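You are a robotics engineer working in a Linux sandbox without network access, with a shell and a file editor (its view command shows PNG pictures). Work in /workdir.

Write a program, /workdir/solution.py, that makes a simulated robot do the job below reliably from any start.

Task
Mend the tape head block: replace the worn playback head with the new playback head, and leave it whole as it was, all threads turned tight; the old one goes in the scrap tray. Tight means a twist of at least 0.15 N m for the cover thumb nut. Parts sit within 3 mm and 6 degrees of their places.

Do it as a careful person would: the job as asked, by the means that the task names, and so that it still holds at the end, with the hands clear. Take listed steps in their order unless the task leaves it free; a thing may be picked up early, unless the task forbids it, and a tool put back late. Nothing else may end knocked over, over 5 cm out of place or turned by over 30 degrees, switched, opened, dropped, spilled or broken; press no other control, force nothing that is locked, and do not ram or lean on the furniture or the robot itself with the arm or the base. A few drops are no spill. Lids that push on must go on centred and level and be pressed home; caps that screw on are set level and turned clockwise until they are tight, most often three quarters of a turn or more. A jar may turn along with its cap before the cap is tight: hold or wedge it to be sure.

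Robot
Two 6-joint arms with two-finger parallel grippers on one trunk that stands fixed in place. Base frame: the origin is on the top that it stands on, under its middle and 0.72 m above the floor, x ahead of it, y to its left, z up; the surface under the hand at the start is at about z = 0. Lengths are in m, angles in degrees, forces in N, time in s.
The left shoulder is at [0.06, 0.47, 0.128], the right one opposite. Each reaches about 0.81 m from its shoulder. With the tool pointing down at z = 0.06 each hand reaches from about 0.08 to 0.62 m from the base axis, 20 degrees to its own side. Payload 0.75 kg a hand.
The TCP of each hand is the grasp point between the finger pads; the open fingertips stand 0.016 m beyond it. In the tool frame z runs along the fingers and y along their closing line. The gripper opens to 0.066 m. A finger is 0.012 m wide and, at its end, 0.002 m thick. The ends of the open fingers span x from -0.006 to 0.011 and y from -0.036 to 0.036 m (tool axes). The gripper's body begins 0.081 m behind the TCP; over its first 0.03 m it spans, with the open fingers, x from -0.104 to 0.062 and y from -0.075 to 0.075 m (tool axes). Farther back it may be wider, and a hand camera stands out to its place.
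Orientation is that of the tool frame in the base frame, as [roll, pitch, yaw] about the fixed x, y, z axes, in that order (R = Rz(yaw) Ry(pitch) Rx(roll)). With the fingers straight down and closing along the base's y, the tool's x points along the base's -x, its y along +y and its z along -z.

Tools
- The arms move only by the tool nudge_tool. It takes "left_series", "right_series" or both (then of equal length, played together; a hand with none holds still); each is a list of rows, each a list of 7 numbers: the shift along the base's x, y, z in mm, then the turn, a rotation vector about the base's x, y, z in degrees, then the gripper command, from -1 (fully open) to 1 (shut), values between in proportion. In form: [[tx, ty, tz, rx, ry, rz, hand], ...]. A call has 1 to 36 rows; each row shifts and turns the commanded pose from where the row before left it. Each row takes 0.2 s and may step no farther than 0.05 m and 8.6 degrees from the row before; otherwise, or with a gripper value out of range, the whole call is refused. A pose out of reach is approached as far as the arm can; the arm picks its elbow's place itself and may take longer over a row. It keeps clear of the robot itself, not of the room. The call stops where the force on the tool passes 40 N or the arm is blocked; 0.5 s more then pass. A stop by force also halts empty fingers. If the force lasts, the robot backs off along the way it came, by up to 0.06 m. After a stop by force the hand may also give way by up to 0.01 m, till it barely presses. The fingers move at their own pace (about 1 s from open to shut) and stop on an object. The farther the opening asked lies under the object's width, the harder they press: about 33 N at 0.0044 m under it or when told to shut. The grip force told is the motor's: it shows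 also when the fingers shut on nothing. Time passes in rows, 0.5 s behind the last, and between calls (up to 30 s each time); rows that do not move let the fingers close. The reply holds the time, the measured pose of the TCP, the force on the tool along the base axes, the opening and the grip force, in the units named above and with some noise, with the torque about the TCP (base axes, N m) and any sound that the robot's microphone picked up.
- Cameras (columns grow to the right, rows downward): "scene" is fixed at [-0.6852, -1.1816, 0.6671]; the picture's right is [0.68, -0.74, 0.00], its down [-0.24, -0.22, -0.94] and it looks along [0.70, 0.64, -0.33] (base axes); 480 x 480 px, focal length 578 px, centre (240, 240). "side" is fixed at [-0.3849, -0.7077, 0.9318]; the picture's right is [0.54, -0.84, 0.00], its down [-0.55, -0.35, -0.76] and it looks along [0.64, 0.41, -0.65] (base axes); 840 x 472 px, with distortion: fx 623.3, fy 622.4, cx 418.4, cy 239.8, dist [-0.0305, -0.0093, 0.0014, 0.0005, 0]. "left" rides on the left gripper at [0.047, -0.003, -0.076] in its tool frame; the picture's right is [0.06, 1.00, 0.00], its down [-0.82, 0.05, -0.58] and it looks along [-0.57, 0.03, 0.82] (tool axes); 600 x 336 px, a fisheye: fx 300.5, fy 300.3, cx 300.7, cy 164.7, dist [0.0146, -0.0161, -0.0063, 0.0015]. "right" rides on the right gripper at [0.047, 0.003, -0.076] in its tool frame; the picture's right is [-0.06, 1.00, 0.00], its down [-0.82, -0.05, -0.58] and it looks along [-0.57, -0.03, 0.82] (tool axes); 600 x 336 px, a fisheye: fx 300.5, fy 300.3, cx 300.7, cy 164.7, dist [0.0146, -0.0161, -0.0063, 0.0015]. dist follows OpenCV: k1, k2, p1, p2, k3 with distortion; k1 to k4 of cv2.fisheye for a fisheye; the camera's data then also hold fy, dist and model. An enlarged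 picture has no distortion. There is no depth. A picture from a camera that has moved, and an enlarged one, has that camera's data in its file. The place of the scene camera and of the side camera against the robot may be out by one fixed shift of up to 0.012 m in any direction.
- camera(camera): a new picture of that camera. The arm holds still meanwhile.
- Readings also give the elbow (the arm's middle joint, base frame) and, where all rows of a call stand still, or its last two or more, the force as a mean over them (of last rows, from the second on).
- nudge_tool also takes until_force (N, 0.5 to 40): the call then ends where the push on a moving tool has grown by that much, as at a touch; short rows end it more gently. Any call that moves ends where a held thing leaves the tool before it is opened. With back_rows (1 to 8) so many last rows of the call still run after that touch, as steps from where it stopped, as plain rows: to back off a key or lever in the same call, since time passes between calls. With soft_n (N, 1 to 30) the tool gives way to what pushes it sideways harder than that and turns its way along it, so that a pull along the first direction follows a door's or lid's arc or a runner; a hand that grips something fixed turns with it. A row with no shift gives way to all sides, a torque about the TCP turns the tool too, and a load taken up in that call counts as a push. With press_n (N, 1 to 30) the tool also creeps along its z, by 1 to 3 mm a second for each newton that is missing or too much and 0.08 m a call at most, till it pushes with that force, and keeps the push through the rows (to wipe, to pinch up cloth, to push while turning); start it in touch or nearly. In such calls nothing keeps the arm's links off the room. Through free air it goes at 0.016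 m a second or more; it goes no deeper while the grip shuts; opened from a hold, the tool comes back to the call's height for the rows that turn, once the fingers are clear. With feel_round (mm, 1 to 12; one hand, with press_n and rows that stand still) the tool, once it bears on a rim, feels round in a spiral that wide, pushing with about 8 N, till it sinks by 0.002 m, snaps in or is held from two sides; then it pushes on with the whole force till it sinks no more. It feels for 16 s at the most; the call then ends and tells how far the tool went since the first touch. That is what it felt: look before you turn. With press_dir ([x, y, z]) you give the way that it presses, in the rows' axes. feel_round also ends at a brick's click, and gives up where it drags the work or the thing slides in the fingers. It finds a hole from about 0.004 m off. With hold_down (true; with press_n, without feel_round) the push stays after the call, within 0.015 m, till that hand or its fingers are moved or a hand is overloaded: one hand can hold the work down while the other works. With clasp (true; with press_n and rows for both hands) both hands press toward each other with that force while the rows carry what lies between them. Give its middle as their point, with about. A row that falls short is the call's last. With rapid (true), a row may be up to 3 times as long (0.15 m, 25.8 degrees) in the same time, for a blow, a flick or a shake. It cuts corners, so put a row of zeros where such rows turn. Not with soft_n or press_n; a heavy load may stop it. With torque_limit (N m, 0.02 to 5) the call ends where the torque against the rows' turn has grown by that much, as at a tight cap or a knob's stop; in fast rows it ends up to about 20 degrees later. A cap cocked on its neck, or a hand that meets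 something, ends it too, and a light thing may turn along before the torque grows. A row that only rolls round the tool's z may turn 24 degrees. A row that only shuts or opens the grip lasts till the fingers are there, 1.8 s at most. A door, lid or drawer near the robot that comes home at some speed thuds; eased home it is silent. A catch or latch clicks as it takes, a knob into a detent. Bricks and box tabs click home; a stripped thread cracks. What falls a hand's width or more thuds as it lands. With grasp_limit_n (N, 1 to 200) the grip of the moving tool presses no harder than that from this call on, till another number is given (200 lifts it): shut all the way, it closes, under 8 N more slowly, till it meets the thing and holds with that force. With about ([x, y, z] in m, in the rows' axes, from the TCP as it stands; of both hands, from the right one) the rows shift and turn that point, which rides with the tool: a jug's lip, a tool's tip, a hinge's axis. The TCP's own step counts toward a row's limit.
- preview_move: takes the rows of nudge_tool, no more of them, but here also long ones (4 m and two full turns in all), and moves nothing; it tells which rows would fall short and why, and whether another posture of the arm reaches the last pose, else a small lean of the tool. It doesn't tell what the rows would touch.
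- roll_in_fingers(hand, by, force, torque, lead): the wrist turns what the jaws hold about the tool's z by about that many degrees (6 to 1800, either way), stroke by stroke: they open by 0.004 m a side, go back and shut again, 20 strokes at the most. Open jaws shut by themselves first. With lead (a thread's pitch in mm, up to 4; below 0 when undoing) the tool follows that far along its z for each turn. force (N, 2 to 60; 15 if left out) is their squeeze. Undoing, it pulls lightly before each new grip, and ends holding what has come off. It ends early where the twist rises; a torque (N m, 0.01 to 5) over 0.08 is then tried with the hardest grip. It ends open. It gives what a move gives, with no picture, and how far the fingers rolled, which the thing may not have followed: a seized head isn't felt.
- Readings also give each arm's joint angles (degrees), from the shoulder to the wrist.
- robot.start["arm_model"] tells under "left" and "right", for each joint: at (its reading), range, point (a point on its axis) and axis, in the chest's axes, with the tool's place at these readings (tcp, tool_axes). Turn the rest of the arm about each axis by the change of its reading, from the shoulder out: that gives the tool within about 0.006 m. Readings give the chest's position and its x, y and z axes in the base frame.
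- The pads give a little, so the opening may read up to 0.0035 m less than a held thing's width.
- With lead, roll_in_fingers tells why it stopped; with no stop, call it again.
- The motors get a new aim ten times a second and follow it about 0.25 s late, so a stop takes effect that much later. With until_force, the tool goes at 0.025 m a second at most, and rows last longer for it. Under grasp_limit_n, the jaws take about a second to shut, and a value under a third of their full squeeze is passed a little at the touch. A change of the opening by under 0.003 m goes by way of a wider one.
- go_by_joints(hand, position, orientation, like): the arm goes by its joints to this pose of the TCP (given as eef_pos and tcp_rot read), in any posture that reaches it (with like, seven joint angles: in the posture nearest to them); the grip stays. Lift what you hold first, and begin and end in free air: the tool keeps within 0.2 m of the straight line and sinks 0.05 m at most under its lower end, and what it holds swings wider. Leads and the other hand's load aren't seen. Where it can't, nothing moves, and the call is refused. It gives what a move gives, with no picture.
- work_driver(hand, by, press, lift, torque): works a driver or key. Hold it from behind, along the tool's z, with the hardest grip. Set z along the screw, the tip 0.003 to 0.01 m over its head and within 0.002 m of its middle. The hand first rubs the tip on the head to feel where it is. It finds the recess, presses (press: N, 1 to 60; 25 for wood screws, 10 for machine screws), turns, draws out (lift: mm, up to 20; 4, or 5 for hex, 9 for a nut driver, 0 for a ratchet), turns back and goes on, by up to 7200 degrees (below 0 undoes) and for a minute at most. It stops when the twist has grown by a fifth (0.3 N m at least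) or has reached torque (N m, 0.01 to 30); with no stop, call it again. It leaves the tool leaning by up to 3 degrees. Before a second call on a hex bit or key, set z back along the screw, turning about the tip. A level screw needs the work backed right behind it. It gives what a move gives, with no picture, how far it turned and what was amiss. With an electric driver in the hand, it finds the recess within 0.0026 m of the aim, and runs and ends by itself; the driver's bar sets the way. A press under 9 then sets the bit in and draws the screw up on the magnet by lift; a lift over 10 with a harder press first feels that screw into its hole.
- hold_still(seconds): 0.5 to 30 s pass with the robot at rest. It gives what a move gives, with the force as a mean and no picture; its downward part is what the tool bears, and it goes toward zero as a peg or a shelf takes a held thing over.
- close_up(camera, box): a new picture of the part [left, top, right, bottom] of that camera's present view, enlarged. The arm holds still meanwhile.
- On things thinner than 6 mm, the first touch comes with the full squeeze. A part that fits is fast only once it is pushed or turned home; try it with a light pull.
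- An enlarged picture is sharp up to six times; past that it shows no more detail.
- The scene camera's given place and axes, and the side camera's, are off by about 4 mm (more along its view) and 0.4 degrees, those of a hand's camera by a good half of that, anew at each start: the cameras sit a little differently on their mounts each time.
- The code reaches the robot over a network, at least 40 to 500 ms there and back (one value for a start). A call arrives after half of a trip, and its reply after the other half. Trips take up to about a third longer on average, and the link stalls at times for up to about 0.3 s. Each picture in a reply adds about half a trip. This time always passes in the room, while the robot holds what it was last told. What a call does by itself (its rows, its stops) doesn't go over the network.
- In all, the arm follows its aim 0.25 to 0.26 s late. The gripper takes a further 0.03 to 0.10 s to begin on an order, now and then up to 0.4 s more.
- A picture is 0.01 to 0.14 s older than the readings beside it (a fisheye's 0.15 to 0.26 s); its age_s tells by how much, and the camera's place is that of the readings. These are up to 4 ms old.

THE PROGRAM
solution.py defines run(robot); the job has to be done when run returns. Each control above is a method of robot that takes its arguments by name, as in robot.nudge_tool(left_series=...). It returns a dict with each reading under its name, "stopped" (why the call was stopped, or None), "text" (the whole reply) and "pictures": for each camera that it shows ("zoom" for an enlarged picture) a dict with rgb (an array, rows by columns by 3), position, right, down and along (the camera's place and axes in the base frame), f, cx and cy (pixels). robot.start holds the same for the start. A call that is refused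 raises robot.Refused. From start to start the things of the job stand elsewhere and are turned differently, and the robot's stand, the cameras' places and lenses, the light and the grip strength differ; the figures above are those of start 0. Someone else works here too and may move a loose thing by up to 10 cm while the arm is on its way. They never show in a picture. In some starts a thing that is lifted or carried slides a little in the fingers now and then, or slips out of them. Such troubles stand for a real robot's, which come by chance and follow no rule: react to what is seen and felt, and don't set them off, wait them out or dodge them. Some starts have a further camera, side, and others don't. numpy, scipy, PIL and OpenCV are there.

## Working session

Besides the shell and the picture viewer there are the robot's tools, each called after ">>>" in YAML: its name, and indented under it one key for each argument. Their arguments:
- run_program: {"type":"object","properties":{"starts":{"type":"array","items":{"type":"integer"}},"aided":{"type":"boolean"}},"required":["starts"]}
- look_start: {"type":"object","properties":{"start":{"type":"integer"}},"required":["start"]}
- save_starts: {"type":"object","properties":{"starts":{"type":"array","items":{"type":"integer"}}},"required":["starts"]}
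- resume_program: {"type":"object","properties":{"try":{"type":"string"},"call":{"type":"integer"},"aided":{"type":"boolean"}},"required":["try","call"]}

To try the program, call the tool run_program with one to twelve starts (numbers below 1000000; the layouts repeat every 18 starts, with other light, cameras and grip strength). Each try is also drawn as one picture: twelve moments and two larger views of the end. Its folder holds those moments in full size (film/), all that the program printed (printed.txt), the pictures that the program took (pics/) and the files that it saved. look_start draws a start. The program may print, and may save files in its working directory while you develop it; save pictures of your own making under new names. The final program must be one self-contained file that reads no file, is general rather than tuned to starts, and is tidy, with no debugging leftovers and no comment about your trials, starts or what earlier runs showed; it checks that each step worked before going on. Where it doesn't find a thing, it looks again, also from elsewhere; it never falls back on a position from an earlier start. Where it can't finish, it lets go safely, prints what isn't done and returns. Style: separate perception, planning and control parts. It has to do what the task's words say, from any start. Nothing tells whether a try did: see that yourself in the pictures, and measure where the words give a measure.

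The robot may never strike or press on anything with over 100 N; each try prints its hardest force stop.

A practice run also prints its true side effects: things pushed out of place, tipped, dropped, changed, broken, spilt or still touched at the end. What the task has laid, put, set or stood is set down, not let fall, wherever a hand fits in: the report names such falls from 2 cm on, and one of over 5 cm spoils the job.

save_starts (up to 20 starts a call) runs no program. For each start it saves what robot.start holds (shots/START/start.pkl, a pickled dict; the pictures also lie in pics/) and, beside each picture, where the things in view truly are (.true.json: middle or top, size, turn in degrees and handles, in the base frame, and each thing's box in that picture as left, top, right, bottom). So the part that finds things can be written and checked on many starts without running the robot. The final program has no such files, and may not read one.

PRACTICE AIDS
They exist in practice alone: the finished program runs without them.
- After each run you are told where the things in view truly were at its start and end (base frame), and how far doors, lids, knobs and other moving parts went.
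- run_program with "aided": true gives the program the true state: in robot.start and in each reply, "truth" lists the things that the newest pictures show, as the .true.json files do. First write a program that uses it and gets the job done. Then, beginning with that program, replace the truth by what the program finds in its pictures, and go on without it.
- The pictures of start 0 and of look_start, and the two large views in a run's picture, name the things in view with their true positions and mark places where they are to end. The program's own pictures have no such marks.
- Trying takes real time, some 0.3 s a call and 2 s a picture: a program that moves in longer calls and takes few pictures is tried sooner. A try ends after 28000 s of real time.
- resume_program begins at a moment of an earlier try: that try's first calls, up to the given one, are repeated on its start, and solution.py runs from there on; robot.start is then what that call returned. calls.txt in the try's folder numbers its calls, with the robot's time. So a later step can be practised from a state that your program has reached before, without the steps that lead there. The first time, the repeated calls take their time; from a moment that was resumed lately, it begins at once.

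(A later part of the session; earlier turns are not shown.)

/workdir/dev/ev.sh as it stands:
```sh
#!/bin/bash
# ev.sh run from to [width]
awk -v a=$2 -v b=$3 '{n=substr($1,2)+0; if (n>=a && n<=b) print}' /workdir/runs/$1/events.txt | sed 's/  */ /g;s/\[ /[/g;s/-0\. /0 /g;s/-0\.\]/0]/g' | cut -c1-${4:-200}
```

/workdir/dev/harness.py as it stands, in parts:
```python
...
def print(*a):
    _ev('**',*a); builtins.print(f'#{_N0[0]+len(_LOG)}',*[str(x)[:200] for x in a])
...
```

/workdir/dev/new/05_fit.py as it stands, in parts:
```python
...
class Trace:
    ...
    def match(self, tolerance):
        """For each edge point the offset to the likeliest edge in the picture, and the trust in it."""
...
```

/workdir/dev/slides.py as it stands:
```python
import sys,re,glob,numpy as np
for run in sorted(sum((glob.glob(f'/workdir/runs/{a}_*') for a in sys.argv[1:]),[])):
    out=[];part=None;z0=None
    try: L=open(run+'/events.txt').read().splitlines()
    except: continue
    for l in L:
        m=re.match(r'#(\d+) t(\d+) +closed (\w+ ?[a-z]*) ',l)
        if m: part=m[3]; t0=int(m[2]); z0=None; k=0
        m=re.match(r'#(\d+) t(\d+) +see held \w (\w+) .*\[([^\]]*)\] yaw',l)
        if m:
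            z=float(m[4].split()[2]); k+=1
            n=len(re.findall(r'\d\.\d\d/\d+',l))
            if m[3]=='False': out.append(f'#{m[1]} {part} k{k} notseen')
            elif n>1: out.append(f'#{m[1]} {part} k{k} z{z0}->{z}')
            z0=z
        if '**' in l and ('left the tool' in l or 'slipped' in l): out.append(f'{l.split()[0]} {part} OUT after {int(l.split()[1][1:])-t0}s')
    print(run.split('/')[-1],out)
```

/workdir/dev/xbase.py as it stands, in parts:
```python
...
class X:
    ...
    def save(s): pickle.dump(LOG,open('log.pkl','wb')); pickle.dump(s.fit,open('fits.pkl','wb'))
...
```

>>> run_program:
  starts: [101,116,2,3,6,9,10,14]
  aided: true

```text
start 101: the program ran to its end; ended at 2246 s after 834 calls; force stops 0; side effects: none; picture: runs/030_start101/film.png
truly, at the start (base frame, m): head block plate middle [0.197, -0.034, 0.037], turned -99.0 degrees; tape guide middle [0.168, 0.051, 0.032], turned -99.0 degrees; tape guide middle [0.144, -0.107, 0.032], turned -99.0 degrees; hum shield middle [0.19, -0.082, 0.037], turned -99.0 degrees; head cover middle [0.197, -0.034, 0.067], turned -99.0 degrees; erase head middle [0.204, 0.013, 0.035], turned -99.0 degrees; record head middle [0.197, -0.034, 0.035], turned -99.0 degrees; playback head middle [0.09, -0.249, 0.011], turned -4.0 degrees; cover thumb nut middle [0.21, 0.053, 0.069], turned -99.0 degrees; cover thumb nut middle [0.184, -0.121, 0.069], turned -99.0 degrees; worn playback head middle [0.19, -0.082, 0.035], turned -99.0 degrees; scrap top [0.13, 0.179, 0.004], turned -73.0 degrees; head block leaflet middle [0.431, -0.36, 0.133], turned -85.0 degrees; spare head board middle [0.164, -0.234, 0.009], turned -60.0 degrees; scrap tray middle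 [0.13, 0.179, 0.011], turned -73.0 degrees
truly, at the end (base frame, m): head block plate middle [0.197, -0.034, 0.037], turned -99.0 degrees; tape guide middle [0.168, 0.051, 0.032], turned -99.0 degrees; tape guide middle [0.145, -0.107, 0.032], turned -99.0 degrees; hum shield middle [0.197, -0.626, 0.02], turned 0.0 degrees; head cover middle [0.41, 0.136, 0.009], turned -90.0 degrees; erase head middle [0.204, 0.013, 0.035], turned -99.0 degrees; record head middle [0.197, -0.034, 0.035], turned -99.0 degrees; playback head middle [0.312, -0.284, 0.014], turned -112.0 degrees; cover thumb nut middle [0.301, 0.171, 0.008], turned 46.0 degrees; cover thumb nut middle [0.232, -0.333, 0.008], turned 59.0 degrees; worn playback head middle [0.133, 0.179, 0.02], turned 16.0 degrees; scrap top [0.131, 0.179, 0.004], turned -73.0 degrees; head block leaflet middle [0.431, -0.36, 0.133], turned -85.0 degrees; spare head board middle [0.164, -0.234, 0.009], turned -60.0 degrees; scrap tray middle [0.131, 0.179, 0.011], turned -73.0 degrees
truly, parts that move: brown carton back bottom flap turns from 90 (shut) to 0 (open) degrees: 0 at the start, 0 to 0 on the way, 0 at the end
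#182 Could not take off the hum shield yet: TEST DROP hum shield row 29 of 32 at [ 232.3 -587.1   56.5] yaw-150 up1.00.
#250 Could not fit the new head yet: a pose was out of reach.
#269 Could not fit the new head yet: TEST DROP new head row 35 of 60 at [ 277.2 -453.   248.4] yaw98 up0.00.
#377 Could not fit the new head yet: the new head was not found.
#493 Could not fit the new head yet: the new head was not found.
#543 Could not fit the new head yet: a pose was out of reach.
#655 Could not fit the new head yet: the new head was not found.
#773 Could not fit the new head yet: the new head was not found.
#833 Could not fit the new head yet: a pose was out of reach.
#833 Not done: fit the new head; fit the hum shield; fit the cover; tighten the first nut; tighten the second nut.

start 116: the program ran to its end; ended at 2357 s after 1009 calls; force stops 0; side effects: none; picture: runs/030_start116/film.png
truly, at the start (base frame, m): head block plate middle [0.152, -0.078, 0.037], turned -89.0 degrees; tape guide middle [0.11, 0.001, 0.032], turned -89.0 degrees; tape guide middle [0.113, -0.159, 0.032], turned -89.0 degrees; hum shield middle [0.153, -0.126, 0.037], turned -89.0 degrees; head cover middle [0.152, -0.078, 0.067], turned -89.0 degrees; erase head middle [0.151, -0.03, 0.035], turned -89.0 degrees; record head middle [0.152, -0.078, 0.035], turned -89.0 degrees; playback head middle [0.277, -0.108, 0.016], turned -128.0 degrees; cover thumb nut middle [0.151, 0.01, 0.069], turned -89.0 degrees; cover thumb nut middle [0.154, -0.166, 0.069], turned -89.0 degrees; worn playback head middle [0.153, -0.126, 0.035], turned -89.0 degrees; scrap top [0.207, 0.132, 0.004], turned -104.0 degrees; head block leaflet middle [0.485, -0.406, 0.133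], turned -104.0 degrees; spare head board middle [0.169, -0.298, 0.009], turned -118.0 degrees
truly, at the end (base frame, m): head block plate middle [0.152, -0.078, 0.037], turned -89.0 degrees; tape guide middle [0.11, 0.001, 0.032], turned -89.0 degrees; tape guide middle [0.113, -0.159, 0.032], turned -89.0 degrees; hum shield middle [0.154, -0.126, 0.037], turned -89.0 degrees; head cover middle [0.152, -0.079, 0.067], turned 91.0 degrees; erase head middle [0.151, -0.03, 0.035], turned -89.0 degrees; record head middle [0.152, -0.078, 0.035], turned -89.0 degrees; playback head middle [0.153, -0.126, 0.035], turned -89.0 degrees; cover thumb nut middle [0.243, -0.01, 0.011], turned -30.0 degrees; cover thumb nut middle [0.303, -0.255, 0.008], turned -10.0 degrees; worn playback head middle [0.208, 0.133, 0.02], turned 16.0 degrees; scrap top [0.207, 0.132, 0.004], turned -104.0 degrees; head block leaflet middle [0.486, -0.406, 0.133], turned -104.0 degrees; spare head board middle [0.169, -0.298, 0.009], turned -118.0 degrees
truly, parts that move: brown carton left bottom flap turns from 90 (shut) to 0 (open) degrees: 0 at the start, 0 to 0 on the way, 0 at the end; brown carton front bottom flap turns from 90 (shut) to 0 (open) degrees: 0 at the start, 0 to 0 on the way, 0 at the end; brown carton back bottom flap turns from 90 (shut) to 0 (open) degrees: 0 at the start, 0 to 0 on the way, 0 at the end
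#155 Could not take off the cover yet: TEST DROP cover row 4 of 50 at [ 270.5 -178.8   88.7] yaw-132 up1.00.
#180 Could not take off the cover yet: TEST DROP cover row 0 of 5 at [ 272.9 -141.5   34.9] yaw91 up1.00.
#201 Could not take off the cover yet: TEST DROP cover row 26 of 41 at [ 206.1 -647.6  283.9] yaw32 up1.00.
#280 Could not put the worn head in the scrap tray yet: TEST DROP worn head row 0 of 6 at [285.9  24.5  38.1] yaw-27 up1.00.
#425 Could not fit the hum shield yet: TEST DROP hum shield row 5 of 12 at [ 225.  -204.4   62.7] yaw-71 up1.00.
#487 Could not fit the cover yet: TEST DROP cover row 15 of 43 at [ 328.3 -575.   284.6] yaw176 up1.00.
#512 Could not fit the cover yet: TEST DROP cover row 54 of 60 at [ 222.1 -120.1   90.1] yaw-119 up1.00.
#536 Could not fit the cover yet: TEST DROP cover row 1 of 8 at [ 243.2 -138.6   81.7] yaw-122 up0.99.
#591 Could not tighten the first nut yet: TEST DROP first nut row 6 of 9 at [185.5  16.1  87.7] yaw-72 up1.00.
#719 Could not tighten the first nut yet: the first nut was not found.
#828 Could not tighten the first nut yet: the first nut is not where it was.
#840 Could not tighten the first nut yet: the first nut is not where it was.
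#852 Could not tighten the first nut yet: the first nut is not where it was.
#864 Could not tighten the first nut yet: the first nut is not where it was.
#945 Could not tighten the first nut yet: a pose was out of reach.
#1008 Could not tighten the first nut yet: the first nut is not where it was.
#1008 Not done: tighten the first nut; tighten the second nut.

start 2: the program ran to its end; ended at 1589 s after 679 calls; force stops 0; side effects: none; picture: runs/030_start2/film.png
truly, at the start (base frame, m): head block plate middle [0.186, -0.109, 0.037], turned -74.0 degrees; tape guide middle [0.124, -0.044, 0.032], turned -74.0 degrees; tape guide middle [0.169, -0.198, 0.032], turned -74.0 degrees; hum shield middle [0.199, -0.156, 0.037], turned -74.0 degrees; head cover middle [0.186, -0.109, 0.067], turned -74.0 degrees; erase head middle [0.172, -0.063, 0.035], turned -74.0 degrees; record head middle [0.186, -0.109, 0.035], turned -74.0 degrees; playback head middle [0.099, -0.257, 0.016], turned -84.0 degrees; cover thumb nut middle [0.161, -0.025, 0.069], turned -74.0 degrees; cover thumb nut middle [0.21, -0.194, 0.069], turned -74.0 degrees; worn playback head middle [0.199, -0.156, 0.035], turned -74.0 degrees; scrap top [0.204, 0.129, 0.004], turned -76.0 degrees; spare head board middle [0.197, -0.322, 0.009], turned -83.0 degrees; head block leaflet middle [0.455, -0.522, 0.133], turned -110.0 degrees; scrap tray middle [0.204, 0.129, 0.011], turned -76.0 degrees
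truly, at the end (base frame, m): head block plate middle [0.186, -0.109, 0.037], turned -74.0 degrees; tape guide middle [0.124, -0.044, 0.032], turned -74.0 degrees; tape guide middle [0.168, -0.198, 0.032], turned -74.0 degrees; hum shield middle [0.199, -0.155, 0.037], turned -74.0 degrees; head cover middle [0.185, -0.109, 0.067], turned -74.0 degrees; erase head middle [0.172, -0.063, 0.035], turned -74.0 degrees; record head middle [0.186, -0.109, 0.035], turned -74.0 degrees; playback head middle [0.199, -0.156, 0.036], turned -74.0 degrees; cover thumb nut middle [0.161, -0.025, 0.069], turned 179.0 degrees; cover thumb nut middle [0.21, -0.194, 0.069], turned 85.0 degrees; worn playback head middle [0.203, 0.128, 0.02], turned 75.0 degrees; scrap top [0.204, 0.129, 0.004], turned -76.0 degrees; head block leaflet middle [0.455, -0.522, 0.133], turned -110.0 degrees; spare head board middle [0.197, -0.322, 0.009], turned -83.0 degrees
truly, parts that move: brown carton back bottom flap turns from 90 (shut) to 0 (open) degrees: 0 at the start, 0 to 0 on the way, 0 at the end; brown carton left bottom flap turns from 90 (shut) to 0 (open) degrees: 0 at the start, 0 to 0 on the way, 0 at the end; brown carton front bottom flap turns from 90 (shut) to 0 (open) degrees: 0 at the start, 0 to 0 on the way, 0 at the end
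#172 Could not take off the cover yet: TEST DROP cover row 7 of 9 at [ 445.3 -150.3   33.6] yaw-120 up1.00.
#184 Could not take off the cover yet: the cover is not where it was.
#215 Could not take off the cover yet: TEST DROP cover row 1 of 6 at [478.6 -93.1  39.6] yaw-130 up1.00.
#237 Could not take off the cover yet: TEST DROP cover row 30 of 38 at [ 473.7 -111.2   69.2] yaw114 up0.95.
#281 Could not take off the hum shield yet: TEST DROP hum shield row 3 of 8 at [ 366.6 -155.3   56.2] yaw-85 up1.00.
#331 Could not put the worn head in the scrap tray yet: TEST DROP worn head row 7 of 8 at [299.5 -42.3  35.2] yaw-30 up1.00.
#381 Could not fit the new head yet: TEST DROP new head row 1 of 7 at [ 132.3 -213.4   58.1] yaw-81 up1.00.
#512 Could not tighten the first nut yet: TEST DROP first nut row 4 of 8 at [220.3 -53.8  83.3] yaw-100 up1.00.
#589 The first nut is tight: 0.30 N m.
#603 Could not tighten the second nut yet: TEST DROP second nut row 0 of 6 at [ 282.7 -243.2   52.1] yaw-57 up1.00.
#678 The second nut is tight: 0.28 N m.
#678 The head block is mended.

start 3: the program ran to its end; ended at 2016 s after 907 calls; force stops 0; side effects: none; picture: runs/030_start3/film.png
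truly, at the start (base frame, m): head block plate middle [0.281, -0.115, 0.037], turned -98.0 degrees; tape guide middle [0.252, -0.03, 0.032], turned -98.0 degrees; tape guide middle [0.229, -0.189, 0.032], turned -98.0 degrees; hum shield middle [0.274, -0.163, 0.037], turned -98.0 degrees; head cover middle [0.281, -0.115, 0.067], turned -98.0 degrees; erase head middle [0.288, -0.068, 0.035], turned -98.0 degrees; record head middle [0.281, -0.115, 0.035], turned -98.0 degrees; playback head middle [0.318, -0.365, 0.011], turned 42.0 degrees; cover thumb nut middle [0.294, -0.028, 0.069], turned -98.0 degrees; cover thumb nut middle [0.268, -0.203, 0.069], turned -98.0 degrees; worn playback head middle [0.274, -0.163, 0.035], turned -98.0 degrees; scrap top [0.256, 0.117, 0.004], turned -80.0 degrees; scrap tray middle [0.256, 0.117, 0.011], turned -80.0 degrees; spare head board middle [0.328, -0.297, 0.009], turned -99.0 degrees; head block leaflet middle [0.562, -0.413, 0.133], turned -93.0 degrees
truly, at the end (base frame, m): head block plate middle [0.279, -0.116, 0.037], turned -97.0 degrees; tape guide middle [0.249, -0.032, 0.032], turned -97.0 degrees; tape guide middle [0.229, -0.191, 0.032], turned -86.0 degrees; hum shield middle [0.274, -0.164, 0.037], turned -97.0 degrees; head cover middle [0.28, -0.116, 0.067], turned 83.0 degrees; erase head middle [0.285, -0.069, 0.035], turned -97.0 degrees; record head middle [0.279, -0.116, 0.035], turned -97.0 degrees; playback head middle [0.273, -0.164, 0.035], turned -97.0 degrees; cover thumb nut middle [0.342, 0.007, 0.011], turned -40.0 degrees; cover thumb nut middle [0.29, -0.029, 0.069], turned -28.0 degrees; worn playback head middle [0.257, 0.117, 0.02], turned 40.0 degrees; scrap top [0.256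, 0.117, 0.004], turned -80.0 degrees; spare head board middle [0.328, -0.297, 0.009], turned -99.0 degrees; head block leaflet middle [0.562, -0.413, 0.133], turned -93.0 degrees
#97 Could not take off the first nut yet: TEST DROP first nut row 4 of 6 at [ 407.5 -116.2   32.7] yaw-120 up1.00.
#187 Could not take off the cover yet: TEST DROP cover row 5 of 15 at [ 266.1 -297.    88.2] yaw-112 up1.00.
#209 Could not take off the cover yet: TEST DROP cover row 3 of 21 at [ 254.7 -291.8   72.5] yaw55 up0.97.
#235 Could not take off the cover yet: TEST DROP cover row 4 of 24 at [ 271.2 -339.1   76.3] yaw-144 up0.92.
#303 Could not put the worn head in the scrap tray yet: TEST DROP worn head row 15 of 16 at [157.1  -9.5  33.4] yaw0 up1.00.
#434 Could not fit the hum shield yet: TEST DROP hum shield row 7 of 9 at [ 266.2 -163.5   64.2] yaw-98 up1.00.
#613 Could not tighten the first nut yet: the first nut is not on its seat.
#632 Could not tighten the first nut yet: the first nut is not where it was.
#642 Could not tighten the first nut yet: the first nut is not where it was.
#799 Could not tighten the first nut yet: the first nut sticks 0.005 m above its seat.
#874 The first nut is tight: 0.28 N m.
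#892 Could not tighten the second nut yet: no arm can take the second nut to its place.
#894 Could not tighten the second nut yet: no arm can take the second nut to its place.
#896 Could not tighten the second nut yet: no arm can take the second nut to its place.
#898 Could not tighten the second nut yet: no arm can take the second nut to its place.
#900 Could not tighten the second nut yet: no arm can take the second nut to its place.
#902 Could not tighten the second nut yet: no arm can take the second nut to its place.
#904 Could not tighten the second nut yet: no arm can take the second nut to its place.
#906 Could not tighten the second nut yet: no arm can take the second nut to its place.
#906 Not done: tighten the second nut.

start 6: the program ran to its end; ended at 1299 s after 580 calls; force stops 0; side effects: none; picture: runs/030_start6/film.png
truly, at the start (base frame, m): head block plate middle [0.169, -0.035, 0.037], turned -123.0 degrees; tape guide middle [0.178, 0.055, 0.032], turned -123.0 degrees; tape guide middle [0.091, -0.08, 0.032], turned -123.0 degrees; hum shield middle [0.143, -0.075, 0.037], turned -123.0 degrees; head cover middle [0.169, -0.035, 0.067], turned -123.0 degrees; erase head middle [0.195, 0.005, 0.035], turned -123.0 degrees; record head middle [0.169, -0.035, 0.035], turned -123.0 degrees; playback head middle [0.306, -0.018, 0.016], turned -18.0 degrees; cover thumb nut middle [0.217, 0.039, 0.069], turned -123.0 degrees; cover thumb nut middle [0.121, -0.109, 0.069], turned -123.0 degrees; worn playback head middle [0.143, -0.075, 0.035], turned -123.0 degrees; scrap top [0.215, 0.17, 0.004], turned -94.0 degrees; spare head board middle [0.275, -0.266, 0.009], turned -84.0 degrees; scrap tray middle [0.215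, 0.17, 0.011], turned -94.0 degrees; head block leaflet middle [0.512, -0.402, 0.133], turned -105.0 degrees
truly, at the end (base frame, m): head block plate middle [0.169, -0.035, 0.037], turned -123.0 degrees; tape guide middle [0.178, 0.054, 0.032], turned -123.0 degrees; tape guide middle [0.091, -0.08, 0.032], turned -123.0 degrees; hum shield middle [0.143, -0.075, 0.037], turned -123.0 degrees; head cover middle [0.169, -0.036, 0.067], turned 57.0 degrees; erase head middle [0.195, 0.005, 0.035], turned -123.0 degrees; record head middle [0.169, -0.035, 0.035], turned -123.0 degrees; playback head middle [0.143, -0.075, 0.035], turned -123.0 degrees; cover thumb nut middle [0.217, 0.039, 0.069], turned -78.0 degrees; cover thumb nut middle [0.121, -0.109, 0.069], turned -93.0 degrees; worn playback head middle [0.215, 0.168, 0.02], turned 176.0 degrees; scrap top [0.215, 0.17, 0.004], turned -94.0 degrees; head block leaflet middle [0.512, -0.402, 0.133], turned -105.0 degrees; spare head board middle [0.275, -0.266, 0.009], turned -84.0 degrees; scrap tray middle [0.215, 0.17, 0.011], turned -94.0 degrees
#160 Could not take off the cover yet: TEST DROP cover row 5 of 9 at [ 308. -124.   53.] yaw-169 up1.00.
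#217 Could not put the worn head in the scrap tray yet: TEST DROP worn head row 1 of 10 at [135.7 -18.3  65. ] yaw-124 up1.00.
#340 Could not fit the cover yet: TEST DROP cover row 17 of 29 at [268.1 -30.2  87. ] yaw163 up1.00.
#362 Could not fit the cover yet: TEST DROP cover row 4 of 14 at [241.3 -28.   69.7] yaw-180 up0.98.
#385 Could not fit the cover yet: TEST DROP cover row 1 of 11 at [244.  -29.2  63.8] yaw-180 up0.97.
#505 The first nut is tight: 0.26 N m.
#579 The second nut is tight: 0.27 N m.
#579 The head block is mended.

start 9: the program ran to its end; ended at 658 s after 272 calls; force stops 0; side effects: none; picture: runs/030_start9/film.png
truly, at the start (base frame, m): head block plate middle [0.32, -0.02, 0.037], turned 32.0 degrees; tape guide middle [0.274, -0.097, 0.032], turned 32.0 degrees; tape guide middle [0.41, -0.013, 0.032], turned 32.0 degrees; hum shield middle [0.361, 0.005, 0.037], turned 32.0 degrees; head cover middle [0.32, -0.02, 0.067], turned 32.0 degrees; erase head middle [0.279, -0.045, 0.035], turned 32.0 degrees; record head middle [0.32, -0.02, 0.035], turned 32.0 degrees; playback head middle [0.388, 0.182, 0.011], turned 163.0 degrees; cover thumb nut middle [0.245, -0.066, 0.069], turned 32.0 degrees; cover thumb nut middle [0.395, 0.026, 0.069], turned 32.0 degrees; worn playback head middle [0.361, 0.005, 0.035], turned 32.0 degrees; scrap top [0.172, 0.137, 0.004], turned 96.0 degrees; spare head board middle [0.431, 0.256, 0.009], turned 50.0 degrees; scrap tray middle [0.172, 0.137, 0.011], turned 96.0 degrees
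truly, at the end (base frame, m): head block plate middle [0.32, -0.02, 0.037], turned 32.0 degrees; tape guide middle [0.274, -0.096, 0.032], turned 32.0 degrees; tape guide middle [0.41, -0.012, 0.032], turned 32.0 degrees; hum shield middle [0.361, 0.006, 0.037], turned 32.0 degrees; head cover middle [0.186, -0.138, 0.009], turned 104.0 degrees; erase head middle [0.279, -0.045, 0.035], turned 32.0 degrees; record head middle [0.32, -0.02, 0.035], turned 32.0 degrees; playback head middle [0.388, 0.182, 0.011], turned 163.0 degrees; cover thumb nut middle [0.302, -0.19, 0.008], turned 120.0 degrees; cover thumb nut middle [0.27, 0.276, 0.008], turned -123.0 degrees; worn playback head middle [0.361, 0.006, 0.035], turned 32.0 degrees; scrap top [0.172, 0.137, 0.004], turned 96.0 degrees; head block leaflet middle [0.43, 0.62, 0.133], turned 35.0 degrees; spare head board middle [0.431, 0.256, 0.009], turned 50.0 degrees
truly, parts that move: brown carton left bottom flap turns from 90 (shut) to 0 (open) degrees: 0 at the start, 0 to 0 on the way, 0 at the end; brown carton front bottom flap turns from 90 (shut) to 0 (open) degrees: 0 at the start, 0 to 0 on the way, 0 at the end
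#173 Could not take off the cover yet: TEST DROP cover row 9 of 14 at [ 204.7 -170.2   89.9] yaw113 up1.00.
#193 Could not take off the cover yet: the fingers closed to 0.0000 m instead of on the cover.
#209 Could not take off the cover yet: the fingers closed to 0.0000 m instead of on the cover.
#221 Could not take off the cover yet: the fingers closed to 0.0001 m instead of on the cover.
#236 Could not take off the cover yet: the fingers closed to 0.0001 m instead of on the cover.
#249 Could not take off the cover yet: the fingers closed to 0.0001 m instead of on the cover.
#260 Could not take off the cover yet: the fingers closed to 0.0000 m instead of on the cover.
#271 Could not take off the cover yet: the fingers closed to 0.0001 m instead of on the cover.
#271 Not done: take off the cover; take off the hum shield; put the worn head in the scrap tray; fit the new head; fit the hum shield; fit the cover; tighten the first nut; tighten the second nut.

start 10: the program ran to its end; ended at 742 s after 266 calls; force stops 0; side effects: none; picture: runs/030_start10/film.png
truly, at the start (base frame, m): head block plate middle [0.132, 0.027, 0.037], turned -95.0 degrees; tape guide middle [0.098, 0.11, 0.032], turned -95.0 degrees; tape guide middle [0.085, -0.05, 0.032], turned -95.0 degrees; hum shield middle [0.128, -0.021, 0.037], turned -95.0 degrees; head cover middle [0.132, 0.027, 0.067], turned -95.0 degrees; erase head middle [0.136, 0.074, 0.035], turned -95.0 degrees; record head middle [0.132, 0.027, 0.035], turned -95.0 degrees; playback head middle [0.349, 0.122, 0.016], turned -166.0 degrees; cover thumb nut middle [0.14, 0.114, 0.069], turned -95.0 degrees; cover thumb nut middle [0.125, -0.061, 0.069], turned -95.0 degrees; scrap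 top [0.275, 0.22, 0.004], turned -90.0 degrees; scrap tray middle [0.275, 0.22, 0.011], turned -90.0 degrees; spare head board middle [0.315, -0.202, 0.009], turned -71.0 degrees; head block leaflet middle [0.548, -0.417, 0.133], turned -78.0 degrees
truly, at the end (base frame, m): head block plate middle [0.132, 0.027, 0.037], turned -95.0 degrees; tape guide middle [0.098, 0.11, 0.032], turned -95.0 degrees; tape guide middle [0.085, -0.05, 0.032], turned -95.0 degrees; hum shield middle [0.128, -0.021, 0.037], turned -94.0 degrees; head cover middle [0.212, 0.024, 0.012], turned -91.0 degrees; erase head middle [0.136, 0.075, 0.035], turned -95.0 degrees; record head middle [0.132, 0.027, 0.035], turned -95.0 degrees; playback head middle [0.328, 0.016, 0.011], turned -154.0 degrees; cover thumb nut middle [0.126, 0.21, 0.008], turned -34.0 degrees; cover thumb nut middle [0.121, -0.22, 0.008], turned 33.0 degrees; scrap top [0.275, 0.22, 0.004], turned -90.0 degrees; head block leaflet middle [0.548, -0.417, 0.133], turned -78.0 degrees; scrap tray middle [0.275, 0.22, 0.011], turned -90.0 degrees; spare head board middle [0.315, -0.202, 0.009], turned -71.0 degrees
truly, parts that move: brown carton left wall turns from 90 (shut) to 0 (open) degrees: 2 at the start, 2 to 2 on the way, 2 at the end; brown carton left bottom flap turns from 90 (shut) to 0 (open) degrees: 0 at the start, 0 to 0 on the way, 0 at the end; brown carton back bottom flap turns from 90 (shut) to 0 (open) degrees: 0 at the start, 0 to 0 on the way, 0 at the end; brown carton front bottom flap turns from 90 (shut) to 0 (open) degrees: 0 at the start, 0 to 0 on the way, 0 at the end
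#164 Could not take off the cover yet: TEST DROP cover row 1 of 11 at [214.9  29.7  77.6] yaw-93 up1.00.
#183 Could not take off the cover yet: the fingers closed to 0.0000 m instead of on the cover.
#198 Could not take off the cover yet: the fingers closed to 0.0000 m instead of on the cover.
#212 Could not take off the cover yet: the fingers closed to 0.0003 m instead of on the cover.
#225 Could not take off the cover yet: the fingers closed to 0.0000 m instead of on the cover.
#243 Could not take off the cover yet: the fingers closed to 0.0000 m instead of on the cover.
#254 Could not take off the cover yet: the fingers closed to 0.0000 m instead of on the cover.
#265 Could not take off the cover yet: the fingers closed to 0.0000 m instead of on the cover.
#265 Not done: take off the cover; take off the hum shield; put the worn head in the scrap tray; fit the new head; fit the hum shield; fit the cover; tighten the first nut; tighten the second nut.

start 14: the program ran to its end; ended at 521 s after 165 calls; force stops 0; side effects: none; picture: runs/030_start14/film.png
truly, at the start (base frame, m): head block plate middle [0.118, -0.163, 0.037], turned -86.0 degrees; tape guide middle [0.071, -0.087, 0.032], turned -86.0 degrees; tape guide middle [0.083, -0.246, 0.032], turned -86.0 degrees; hum shield middle [0.122, -0.211, 0.037], turned -86.0 degrees; head cover middle [0.118, -0.163, 0.067], turned -86.0 degrees; erase head middle [0.115, -0.116, 0.035], turned -86.0 degrees; record head middle [0.118, -0.163, 0.035], turned -86.0 degrees; playback head middle [0.311, -0.268, 0.016], turned 69.0 degrees; cover thumb nut middle [0.112, -0.076, 0.069], turned -86.0 degrees; cover thumb nut middle [0.125, -0.251, 0.069], turned -86.0 degrees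; scrap top [0.293, 0.001, 0.004], turned 97.0 degrees; spare head board middle [0.231, -0.36, 0.009], turned -112.0 degrees; head block leaflet middle [0.499, -0.578, 0.133], turned -88.0 degrees; scrap tray middle [0.293, 0.001, 0.011], turned 97.0 degrees
truly, at the end (base frame, m): head block plate middle [0.118, -0.163, 0.037], turned -86.0 degrees; tape guide middle [0.071, -0.087, 0.032], turned -86.0 degrees; tape guide middle [0.083, -0.246, 0.032], turned -86.0 degrees; hum shield middle [0.122, -0.211, 0.037], turned -86.0 degrees; head cover middle [0.118, -0.163, 0.067], turned -86.0 degrees; erase head middle [0.115, -0.116, 0.035], turned -86.0 degrees; record head middle [0.118, -0.163, 0.035], turned -86.0 degrees; playback head middle [0.311, -0.268, 0.016], turned 69.0 degrees; cover thumb nut middle [0.19, -0.075, 0.008], turned 64.0 degrees; cover thumb nut middle [0.125, -0.251, 0.069], turned -86.0 degrees; scrap top [0.293, 0.001, 0.004], turned 97.0 degrees; spare head board middle [0.231, -0.36, 0.009], turned -112.0 degrees; head block leaflet middle [0.499, -0.578, 0.133], turned -88.0 degrees
#90 Could not take off the first nut yet: TEST DROP first nut row 5 of 10 at [331.2 -81.1  55.8] yaw-67 up1.00.
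#152 Could not take off the first nut yet: no arm can take the first nut to its place.
#154 Could not take off the first nut yet: no arm can take the first nut to its place.
#156 Could not take off the first nut yet: no arm can take the first nut to its place.
#158 Could not take off the first nut yet: no arm can take the first nut to its place.
#160 Could not take off the first nut yet: no arm can take the first nut to its place.
#162 Could not take off the first nut yet: no arm can take the first nut to its place.
#164 Could not take off the first nut yet: no arm can take the first nut to its place.
#164 Not done: take off the first nut; take off the second nut; take off the cover; take off the hum shield; put the worn head in the scrap tray; fit the new head; fit the hum shield; fit the cover; tighte
```

```bash
cd /workdir; dev/ev.sh 030_start9 172 194 230; dev/ev.sh 030_start10 163 184 230; python3 dev/vf.py runs/030_start9 /tmp/a.png 0.7 $(awk '$1>173 && $1<194 && $NF=="close_up"{print $1":"}' runs/030_start9/calls.txt | head -3);  python3 dev/vf.py runs/030_start10 /tmp/b.png 0.7 $(awk '$1>164 && $1<194 && $NF=="close_up"{print $1":"}' runs/030_start10/calls.txt | head -3); python3 -c "
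from PIL import Image
a,b=Image.open('/tmp/a.png'),Image.open('/tmp/b.png'); c=Image.new('RGB',(a.width,a.height*2)); c.paste(a,(0,0)); c.paste(b,(0,a.height)); c.save('/tmp/a.png')"
```

```text
#173 t473 ** Could not take off the cover yet: TEST DROP cover row 9 of 14 at [204.7 -170.2 89.9] yaw113 up1.00.
#176 t478 swing r 6 top 168 miss [1.5 -1.7 1.6]
#177 t478 bycolour 0.73 [189.4 -115.3 65.4] [-48. -42.3 -93.5]
#178 t484 swing r 14 top 208 miss [-0.1 -2.3 1.5]
#179 t484 bycolour 0.58 [194. -131. 13.8] [-5.7 0.5 101. ]
#180 t493 swing r 28 top 210 miss [1.8 -2.2 0. ]
#181 t493 bycolour 0.58 [194.5 -132.5 12.6] [-1.9 0.5 -78.5]
#181 t493 fits 0.73/230 0.70/213 0.77/224
#181 t493 see cover r True 0.73/231[-1.1 0.9 1.2][0.5 -0.2 0.3] [194.8 -132.6 14.4] yaw-79 up1.00
#181 t493 see cover r True 0.69/213[0.3 -0.2 -1.1][0.1 0. 0. ] [194.5 -132.9 14.2] yaw-78 up1.00
#181 t493 examine cover [204.7 -170.2 0. ] True [194.5 -132.9 14.2] yaw-78 up1.00 [0 -0.3 -78.5] cpu7
#182 t498 swing r 5 top 138 miss [1.6 -0.8 -0.3]
#183 t498 see first nut r True 0.80/51[-0.6 0.8 -1.6][0 0 0.] [301.1 -186.6 0. ] yaw30 up1.00
#183 t498 review first nut loose
#183 t498 plan cover right final [156. -224. 0.] yaw-90 up1.00 grip z [0.4 0 -0.9] q [74. 14. 118. -7. 72. -12.] cpu0.1
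#184 t502 swing r 10 top 89 miss [0.1 -0.6 0.5]
#185 t502 see cover r True 0.52/208[0.3 -0.2 -1. ][-0.1 -0.1 0 ] [194.5 -133. 14. ] yaw-78 up1.00
#187 t504 see cover r True 0.59/172[0.3 0.4 -0.3][0 0.1 -0.1] [194.9 -133.1 13.9] yaw-79 up1.00
#188 t506 settle 1 [0 0. 0.6] [-0.1 0.4 -0.1]
#191 t511 settle 2 [-0.5 0.7 -1.4] [0. 0.1 0.1]
#193 t513 ** Could not take off the cover yet: the fingers closed to 0.0000 m instead of on the cover.
#164 t516 ** Could not take off the cover yet: TEST DROP cover row 1 of 11 at [214.9 29.7 77.6] yaw-93 up1.00.
#167 t521 swing l 3 top 168 miss [-0.8 0.8 -0.8]
#168 t521 bycolour 0.68 [225.2 17.6 -64.2] [1.6 -0.2 -89.9]
#169 t528 swing l 17 top 167 miss [-1.6 1.1 -0.5]
#170 t528 bycolour 0.55 [221.5 17.9 -17. ] [39.9 -1.7 -90. ]
#171 t536 swing l 28 top 107 miss [-1.3 1.5 -2.8]
#172 t536 bycolour 0.69 [215.5 21.7 14.6] [-36. 0.1 -89.9]
#172 t536 fits 0.55/235 0.59/262 0.72/241
#172 t536 see cover l True 0.56/249[0.4 -0.1 -0.7][-3.8 0.2 0. ] [216.8 22.5 15.5] yaw-90 up0.76
#172 t536 see cover l True 0.59/263[0.3 0.1 -0.1][-0.5 0.1 0. ] [216.7 22.2 15.4] yaw-90 up0.76
#172 t536 examine cover [215. 29.7 0. ] True [216.7 22.2 15.3] yaw-90 up0.76 [-40.6 0 -89.7] cpu5
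#173 t542 swing l 6 top 104 miss [-2.4 0.3 -1.6]
#174 t542 see new head l True 0.40/81[-1. -0.8 -0.3][-0.3 -0.4 -0.1] 0.33/81[0.2 -4.5 0.1][-2.3 -0.4 0.4] [331.6 1.4 11.3] yaw-152 up0.00
#174 t542 review new head loose
#174 t542 plan cover left final [480. 100. 0.] yaw-30 up1.00 grip z [0.4 0. -0.9] q [-43. 33. 86. 9. 37. -20.] cpu0.3
#175 t546 swing l 8 top 81 miss [0.8 0.7 -1.2]
#176 t546 see cover l True 0.62/159[0.8 0.1 0.3][0.1 -0.2 0 ] [216.7 22.1 15.3] yaw-90 up0.76
#178 t548 see cover l True 0.53/138[0.1 0.2 0.5][0 0.1 0.1] [217. 22.2 15.3] yaw-90 up0.76
#179 t551 settle 1 [-0.4 0.2 -1.2] [0.2 -0.4 -0.2]
#181 t555 settle 1 [0.9 -0.3 -0.4] [0. 0.3 -0.1]
#183 t558 ** Could not take off the cover yet: the fingers closed to 0.0000 m instead of on the cover.
177 [(0, 568, np.float64(0.73)), (1, 568, np.float64(0.73))]
179 [(0, 568, np.float64(0.7)), (1, 568, np.float64(0.69))]
181 [(0, 568, np.float64(0.77))]
168 [(0, 568, np.float64(0.55)), (1, 568, np.float64(0.56))]
170 [(0, 568, np.float64(0.59)), (1, 568, np.float64(0.59))]
172 [(0, 568, np.float64(0.72))]
```

View /tmp/a.png

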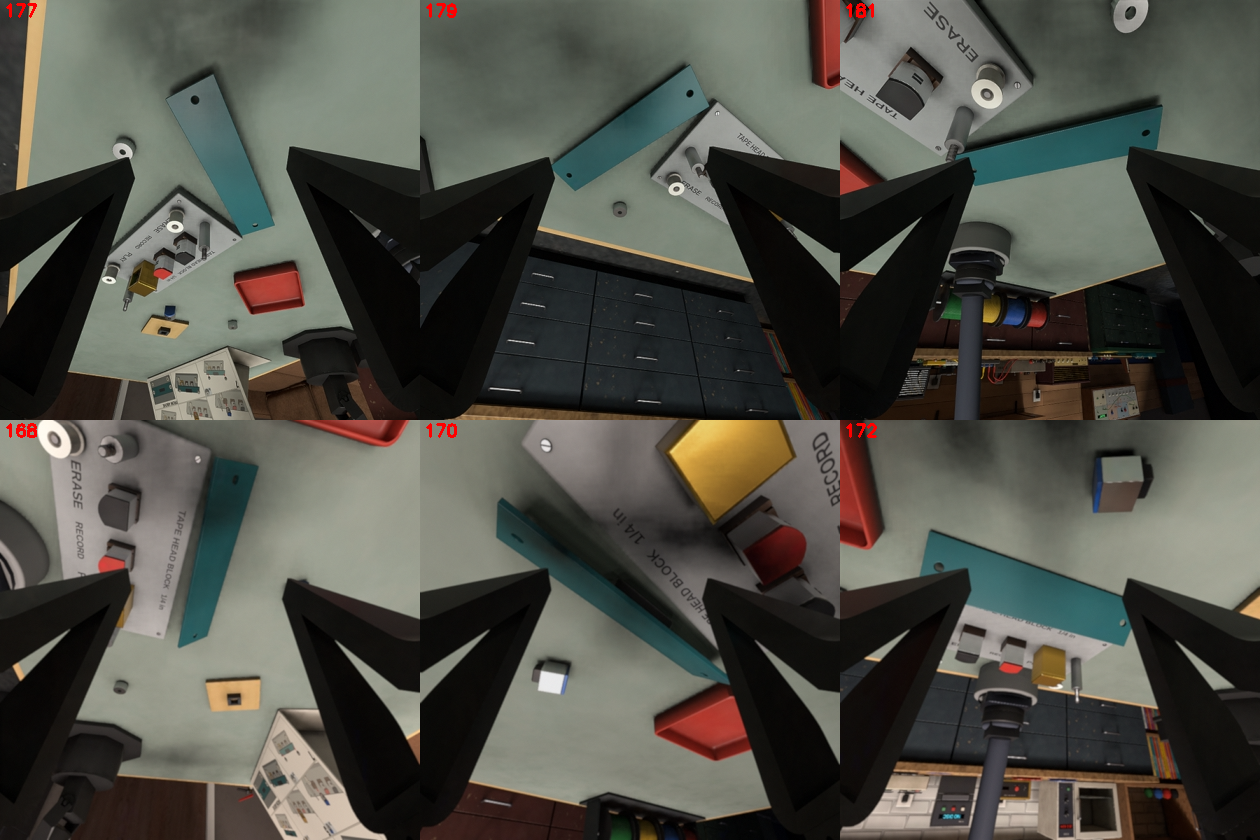

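```bash
cd /workdir; python3 dev/slides.py 030 | cut -c1-420; for r in runs/028_* runs/029_* runs/030_*; do python3 - $r <<'E'
import sys,re
held=None;out=[]
for l in open(sys.argv[1]+'/events.txt'):
    m=re.match(r'#(\d+) t\d+ +closed (\w+ ?[a-z]*) ',l)
    if m: held=m[2]
    if 'descend' in l or '**' in l: held=None
    m=re.match(r'#(\d+) t\d+ +swing (\w) (\d+) top (\d+)',l)
    if m and held and int(m[4])>150: out.append(f'#{m[1]} {held} {m[2]} n{m[3]} top{m[4]}')
if out: print(sys.argv[1][5:],out)
E
done; cat dev/maps2.py
```

```text
030_start10 []
030_start101 ['#205 hum shield k2 z40.8->41.0', '#266 new head k1 zNone->12.7']
030_start116 ['#135 second nut k2 z18.2->18.4', '#261 worn head k2 z32.0->32.0']
030_start14 []
030_start2 ['#94 first nut k2 z18.4->18.5', '#153 second nut k2 z19.9->20.0', '#308 hum shield k2 z40.7->40.8']
030_start3 ['#118 first nut k1 notseen', '#120 first nut k2 notseen', '#586 first nut k1 zNone->15.9', '#588 first nut k2 z15.9->16.0', '#590 first nut k3 z16.0->16.1', '#778 first nut k1 zNone->18.1', '#780 first nut k2 z18.1->18.2', '#782 first nut k3 z18.2->20.7', '#802 first nut k4 z20.7->19.7']
030_start6 []
030_start9 ['#97 first nut k2 z18.1->18.2']
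028_start14 ['#146 second nut r n24 top204', '#400 second nut r n28 top204']
028_start15 ['#271 new head r n26 top204', '#335 cover r n47 top308']
028_start6 ['#157 cover r n19 top204', '#368 cover r n20 top204']
029_start119 ['#190 hum shield r n32 top261', '#247 new head r n31 top223', '#302 new head r n56 top319', '#333 hum shield r n38 top329']
030_start116 ['#220 cover r n40 top306']
030_start3 ['#119 first nut r n18 top204']
import sys; sys.path.insert(0,'/workdir/dev')
from maps import *
ims=[]
for run in sys.argv[1:]:
    fs=sorted(int(f.split('_')[-1][:-4]) for f in glob.glob(f'runs/{run}/ck_*.pkl')); job=ck('runs/'+run,fs[1]); s=int(run.split('start')[1])
    L,_,_=run_data('runs/'+run); T={}
    for i in sorted(L)[:40]:
        for x in L[i][2].get('truth') or []: T.setdefault(x['name'],x)
    t=job.terrain; t._find_walls(); leads=t.leads(job.bench.new,job.eyes.outlook)[:3]
    im=picture(t,s,T,leads); w=(np.abs(t.to_wall)<0.005)[::-1,::-1]; im[w]=(255,0,255); ims.append(im)
    h=np.array(T['playback head']['centre']); print(run,'head to wall',t.to_wall[t.cells(h)],[(round(np.linalg.norm((p-h)[:2]),2),round(t.to_wall[t.cells(p)],3)) for p in leads])
tile(ims,'/tmp/a.png',4)
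```

```bash
cd /workdir; cat dev/maps.py | head -30; cat dev/new/06_kin.py; dev/ev.sh 029_start119 183 192 200; dev/ev.sh 028_start6 150 158 200
```

```text
import sys; sys.path.insert(0,'/workdir/dev')
from ck import *
def truth(s):
    T={}
    for f in glob.glob(f'/workdir/shots/{s%18}/pics/*.true.json'):
        d=json.load(open(f))
        for t in (d if isinstance(d,list) else d.get('things',d)): T[t['name']]=t
    return T
def picture(t,s,T=None,extra=()):
    T=T or truth(s)
    im=np.ascontiguousarray(np.dstack([t.ceiling*~t.explained/0.27*255,t.known()/0.08*255,t.bare*90]).clip(0,255).astype(np.uint8))
    def px(p): c=t.cells(np.array(p)); return (int(c[1]),int(c[0]))
    for n,x in T.items():
        if any(k in n for k in('leaflet','board','plate','scrap')) or n=='playback head':
            c=np.array(x.get('centre',x.get('top'))); R=rot((0,0,x['yaw'])); a0,b0=x['size'][:2]
            cv2.polylines(im,[np.array([px(c+R@[a*a0/2,b*b0/2,0]) for a,b in ((1,1),(1,-1),(-1,-1),(-1,1))])],True,(0,255,255))
    for k,p in enumerate(extra): cv2.circle(im,px(p),6-k,(255,255,0),1)
    im=np.ascontiguousarray(im[::-1,::-1]); cv2.putText(im,str(s),(5,260),0,0.7,(255,255,255),2)
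    return im
if __name__=='__main__':
    ims=[]
    for run in sys.argv[1:]:
        fs=sorted(int(f.split('_')[-1][:-4]) for f in glob.glob(f'runs/{run}/ck_*.pkl')); job=ck('runs/'+run,fs[1]); s=int(run.split('start')[1])
        L,_,_=run_data('runs/'+run); T={}
        for i in sorted(L)[:40]:
            for x in L[i][2].get('truth') or []: T.setdefault(x['name'],x)
        ims.append(picture(job.terrain,s,T,job.terrain.leads(job.bench.new,job.eyes.outlook)[:3]))
    tile(ims,'/tmp/a.png',4)
# ======================================================================================================================
# Perception: where the arms and the things are
# ======================================================================================================================

def tool_reading(reply, side):
    return frame(reply[side + '_eef_pos'], Rotation.from_euler('xyz', reply[side + '_tcp_rot'], True).as_matrix())


class Chain:
    """The kinematics of an arm with a waist, a shoulder, an elbow and a wrist whose three axes meet."""
    AXES = np.eye(3)[[2, 1, 1, 2, 1, 2]]

    def __init__(self, model, chest):
        rest, self.limits, points, axes = (np.delete(model[key], 2, 0) for key in ('at', 'range', 'point', 'axis'))
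        self.shoulder = points[1] + chest
        self.upper, self.fore, self.hand = np.linalg.norm(np.diff([*points[[1, 2, 4]], model['tcp']], axis=0), axis=1)
        upper = points[2] - points[1]
        self.crook = np.degrees(np.arctan2(upper @ np.cross(axes[1], UP), upper[2])) - rest[1]
        self.links = np.outer([0, self.upper, self.fore, 0, 0, self.hand], UP)
        self.links[1] = rot((0, self.crook, 0)) @ self.links[1]

    def joints(self, angles):
        """The tool's pose, and a point on each joint's axis and its direction."""
        point, turned, points, axes = self.shoulder, np.eye(3), [], []
        for axis, angle, link in zip(self.AXES, angles, self.links):
            points.append(point)
            axes.append(turned @ axis)
            turned = turned @ rot(axis * angle)
            point = point + turned @ link
        return frame(point, turned), np.array(points), np.array(axes)

    def forward(self, angles):
        return self.joints(angles)[0]

    def jacobian(self, angles):
        """The tool's step, in its own frame, for a radian of each joint."""
        tool, points, axes = self.joints(angles)
        return np.hstack([np.cross(axes, tool[:3, 3] - points) @ tool[:3, :3], axes @ tool[:3, :3]]).T

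    def wrist(self, poses):
        """The middle of the wrist, from the shoulder."""
        return poses[..., :3, 3] - self.hand * poses[..., :3, 2] - self.shoulder

    def span(self, bend):
        """The distance from shoulder to wrist with the elbow bent that far."""
        return np.sqrt(self.upper ** 2 + self.fore ** 2 + 2 * self.upper * self.fore * np.cos(np.radians(bend)))

    def inverse(self, poses):
        """The joint angles, elbow up, of one pose or many; the arm is stretched toward a pose out of reach."""
        x, y, z = np.moveaxis(self.wrist(poses), -1, 0)
        waist = np.arctan2(y, x)
        cosine = (x * x + y * y + z * z - self.upper ** 2 - self.fore ** 2) / (2 * self.upper * self.fore)
        bend = np.arccos(np.clip(cosine, -1, 1))
        upper = np.arctan2(np.hypot(x, y), z) - np.arctan2(np.sin(bend), self.upper / self.fore + np.cos(bend))
        rows = [poses[..., k, :3] for k in range(3)]
        for angle, (a, b) in ((waist, (0, 1)), (upper + bend, (2, 0))):
            cos, sin = np.cos(angle)[..., None], np.sin(angle)[..., None]
            rows[a], rows[b] = cos * rows[a] + sin * rows[b], cos * rows[b] - sin * rows[a]
        wrist = (np.arctan2(rows[1][..., 2], rows[0][..., 2]), np.arccos(np.clip(rows[2][..., 2], -1, 1)),
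                 np.arctan2(rows[2][..., 1], -rows[2][..., 0]))
        return np.degrees(np.stack([waist, upper, bend, *wrist], -1)) + [0, -self.crook, self.crook, 0, 0, 0]

    def forearm(self, poses):
        """Points along the middle of the forearm for each of many poses."""
        waist, lean = np.radians(self.inverse(poses)[:, :2] + [0, self.crook]).T
        elbow = np.column_stack([np.sin(lean) * np.cos(waist), np.sin(lean) * np.sin(waist), np.cos(lean)])
        return self.shoulder + np.linspace(self.upper * elbow, self.wrist(poses), 9, axis=1)

    def leeway(self, angles):
        """How far each joint is from the end of its range, a straight elbow or wrist counting as an end."""
        lows = np.maximum(self.limits[:, 0], [-180, -180, self.crook + 3, -180, 3, -180])
        return np.minimum(angles - lows, self.limits[:, 1] - angles)
#185 t558 settle 5 [-0.1 0.6 -0.4] [-0.3 -0.1 0. ]
#186 t560 settle 0 [0.5 -0.3 -1.5] [0.1 0.1 0. ]
#187 t561 closed hum shield 0.03 33.4
#189 t563 see held r True 0.84/118[0.3 0.6 -1.8][-0.2 -0.1 0.1] [3.6 -0.1 42.6] yaw-90 up-1.00
#189 t563 plan hum shield right final [228. -584. 0.] yaw-150 up1.00 grip z [0 0. -1.] q [-34. -16. 146. 0 50. 26.] cpu0.8
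#190 t572 swing r 32 top 261 miss [0. 1.1 0.3]
#191 t572 see held r True 0.71/119[0.1 1.2 -2.3][0 0. 0] [3.4 -0.2 42.6] yaw-90 up-1.00
#150 t435 see head block r True 0.76/221[0.2 1.2 -0.3][-0.1 -0.1 -0.1] [171.8 -36.6 -0.2] yaw-123 up1.00
#152 t439 settle 2 [0.1 -0.7 0.3] [0. 0.1 0.1]
#153 t441 settle 0 [-0.2 0.4 -1.1] [0 -0.3 0.2]
#154 t442 closed cover 0.0154 33.2
#156 t444 see held r True 0.80/111[0.7 0. 0.2][0.1 -0.2 -0.2] [3.2 0 21.9] yaw0 up-1.00
#156 t444 plan cover right final [408. -116. 0.] yaw-120 up1.00 grip z [0. 0 -1.] q [46. 36. 77. 0. 68. -15.] cpu0.1
#157 t449 swing r 19 top 204 miss [1.3 0.4 -2.5]
#158 t449 see held r True 0.82/111[0.2 0. 0.3][-0.1 -0.1 0. ] [3.3 0 21.7] yaw0 up-1.00
```

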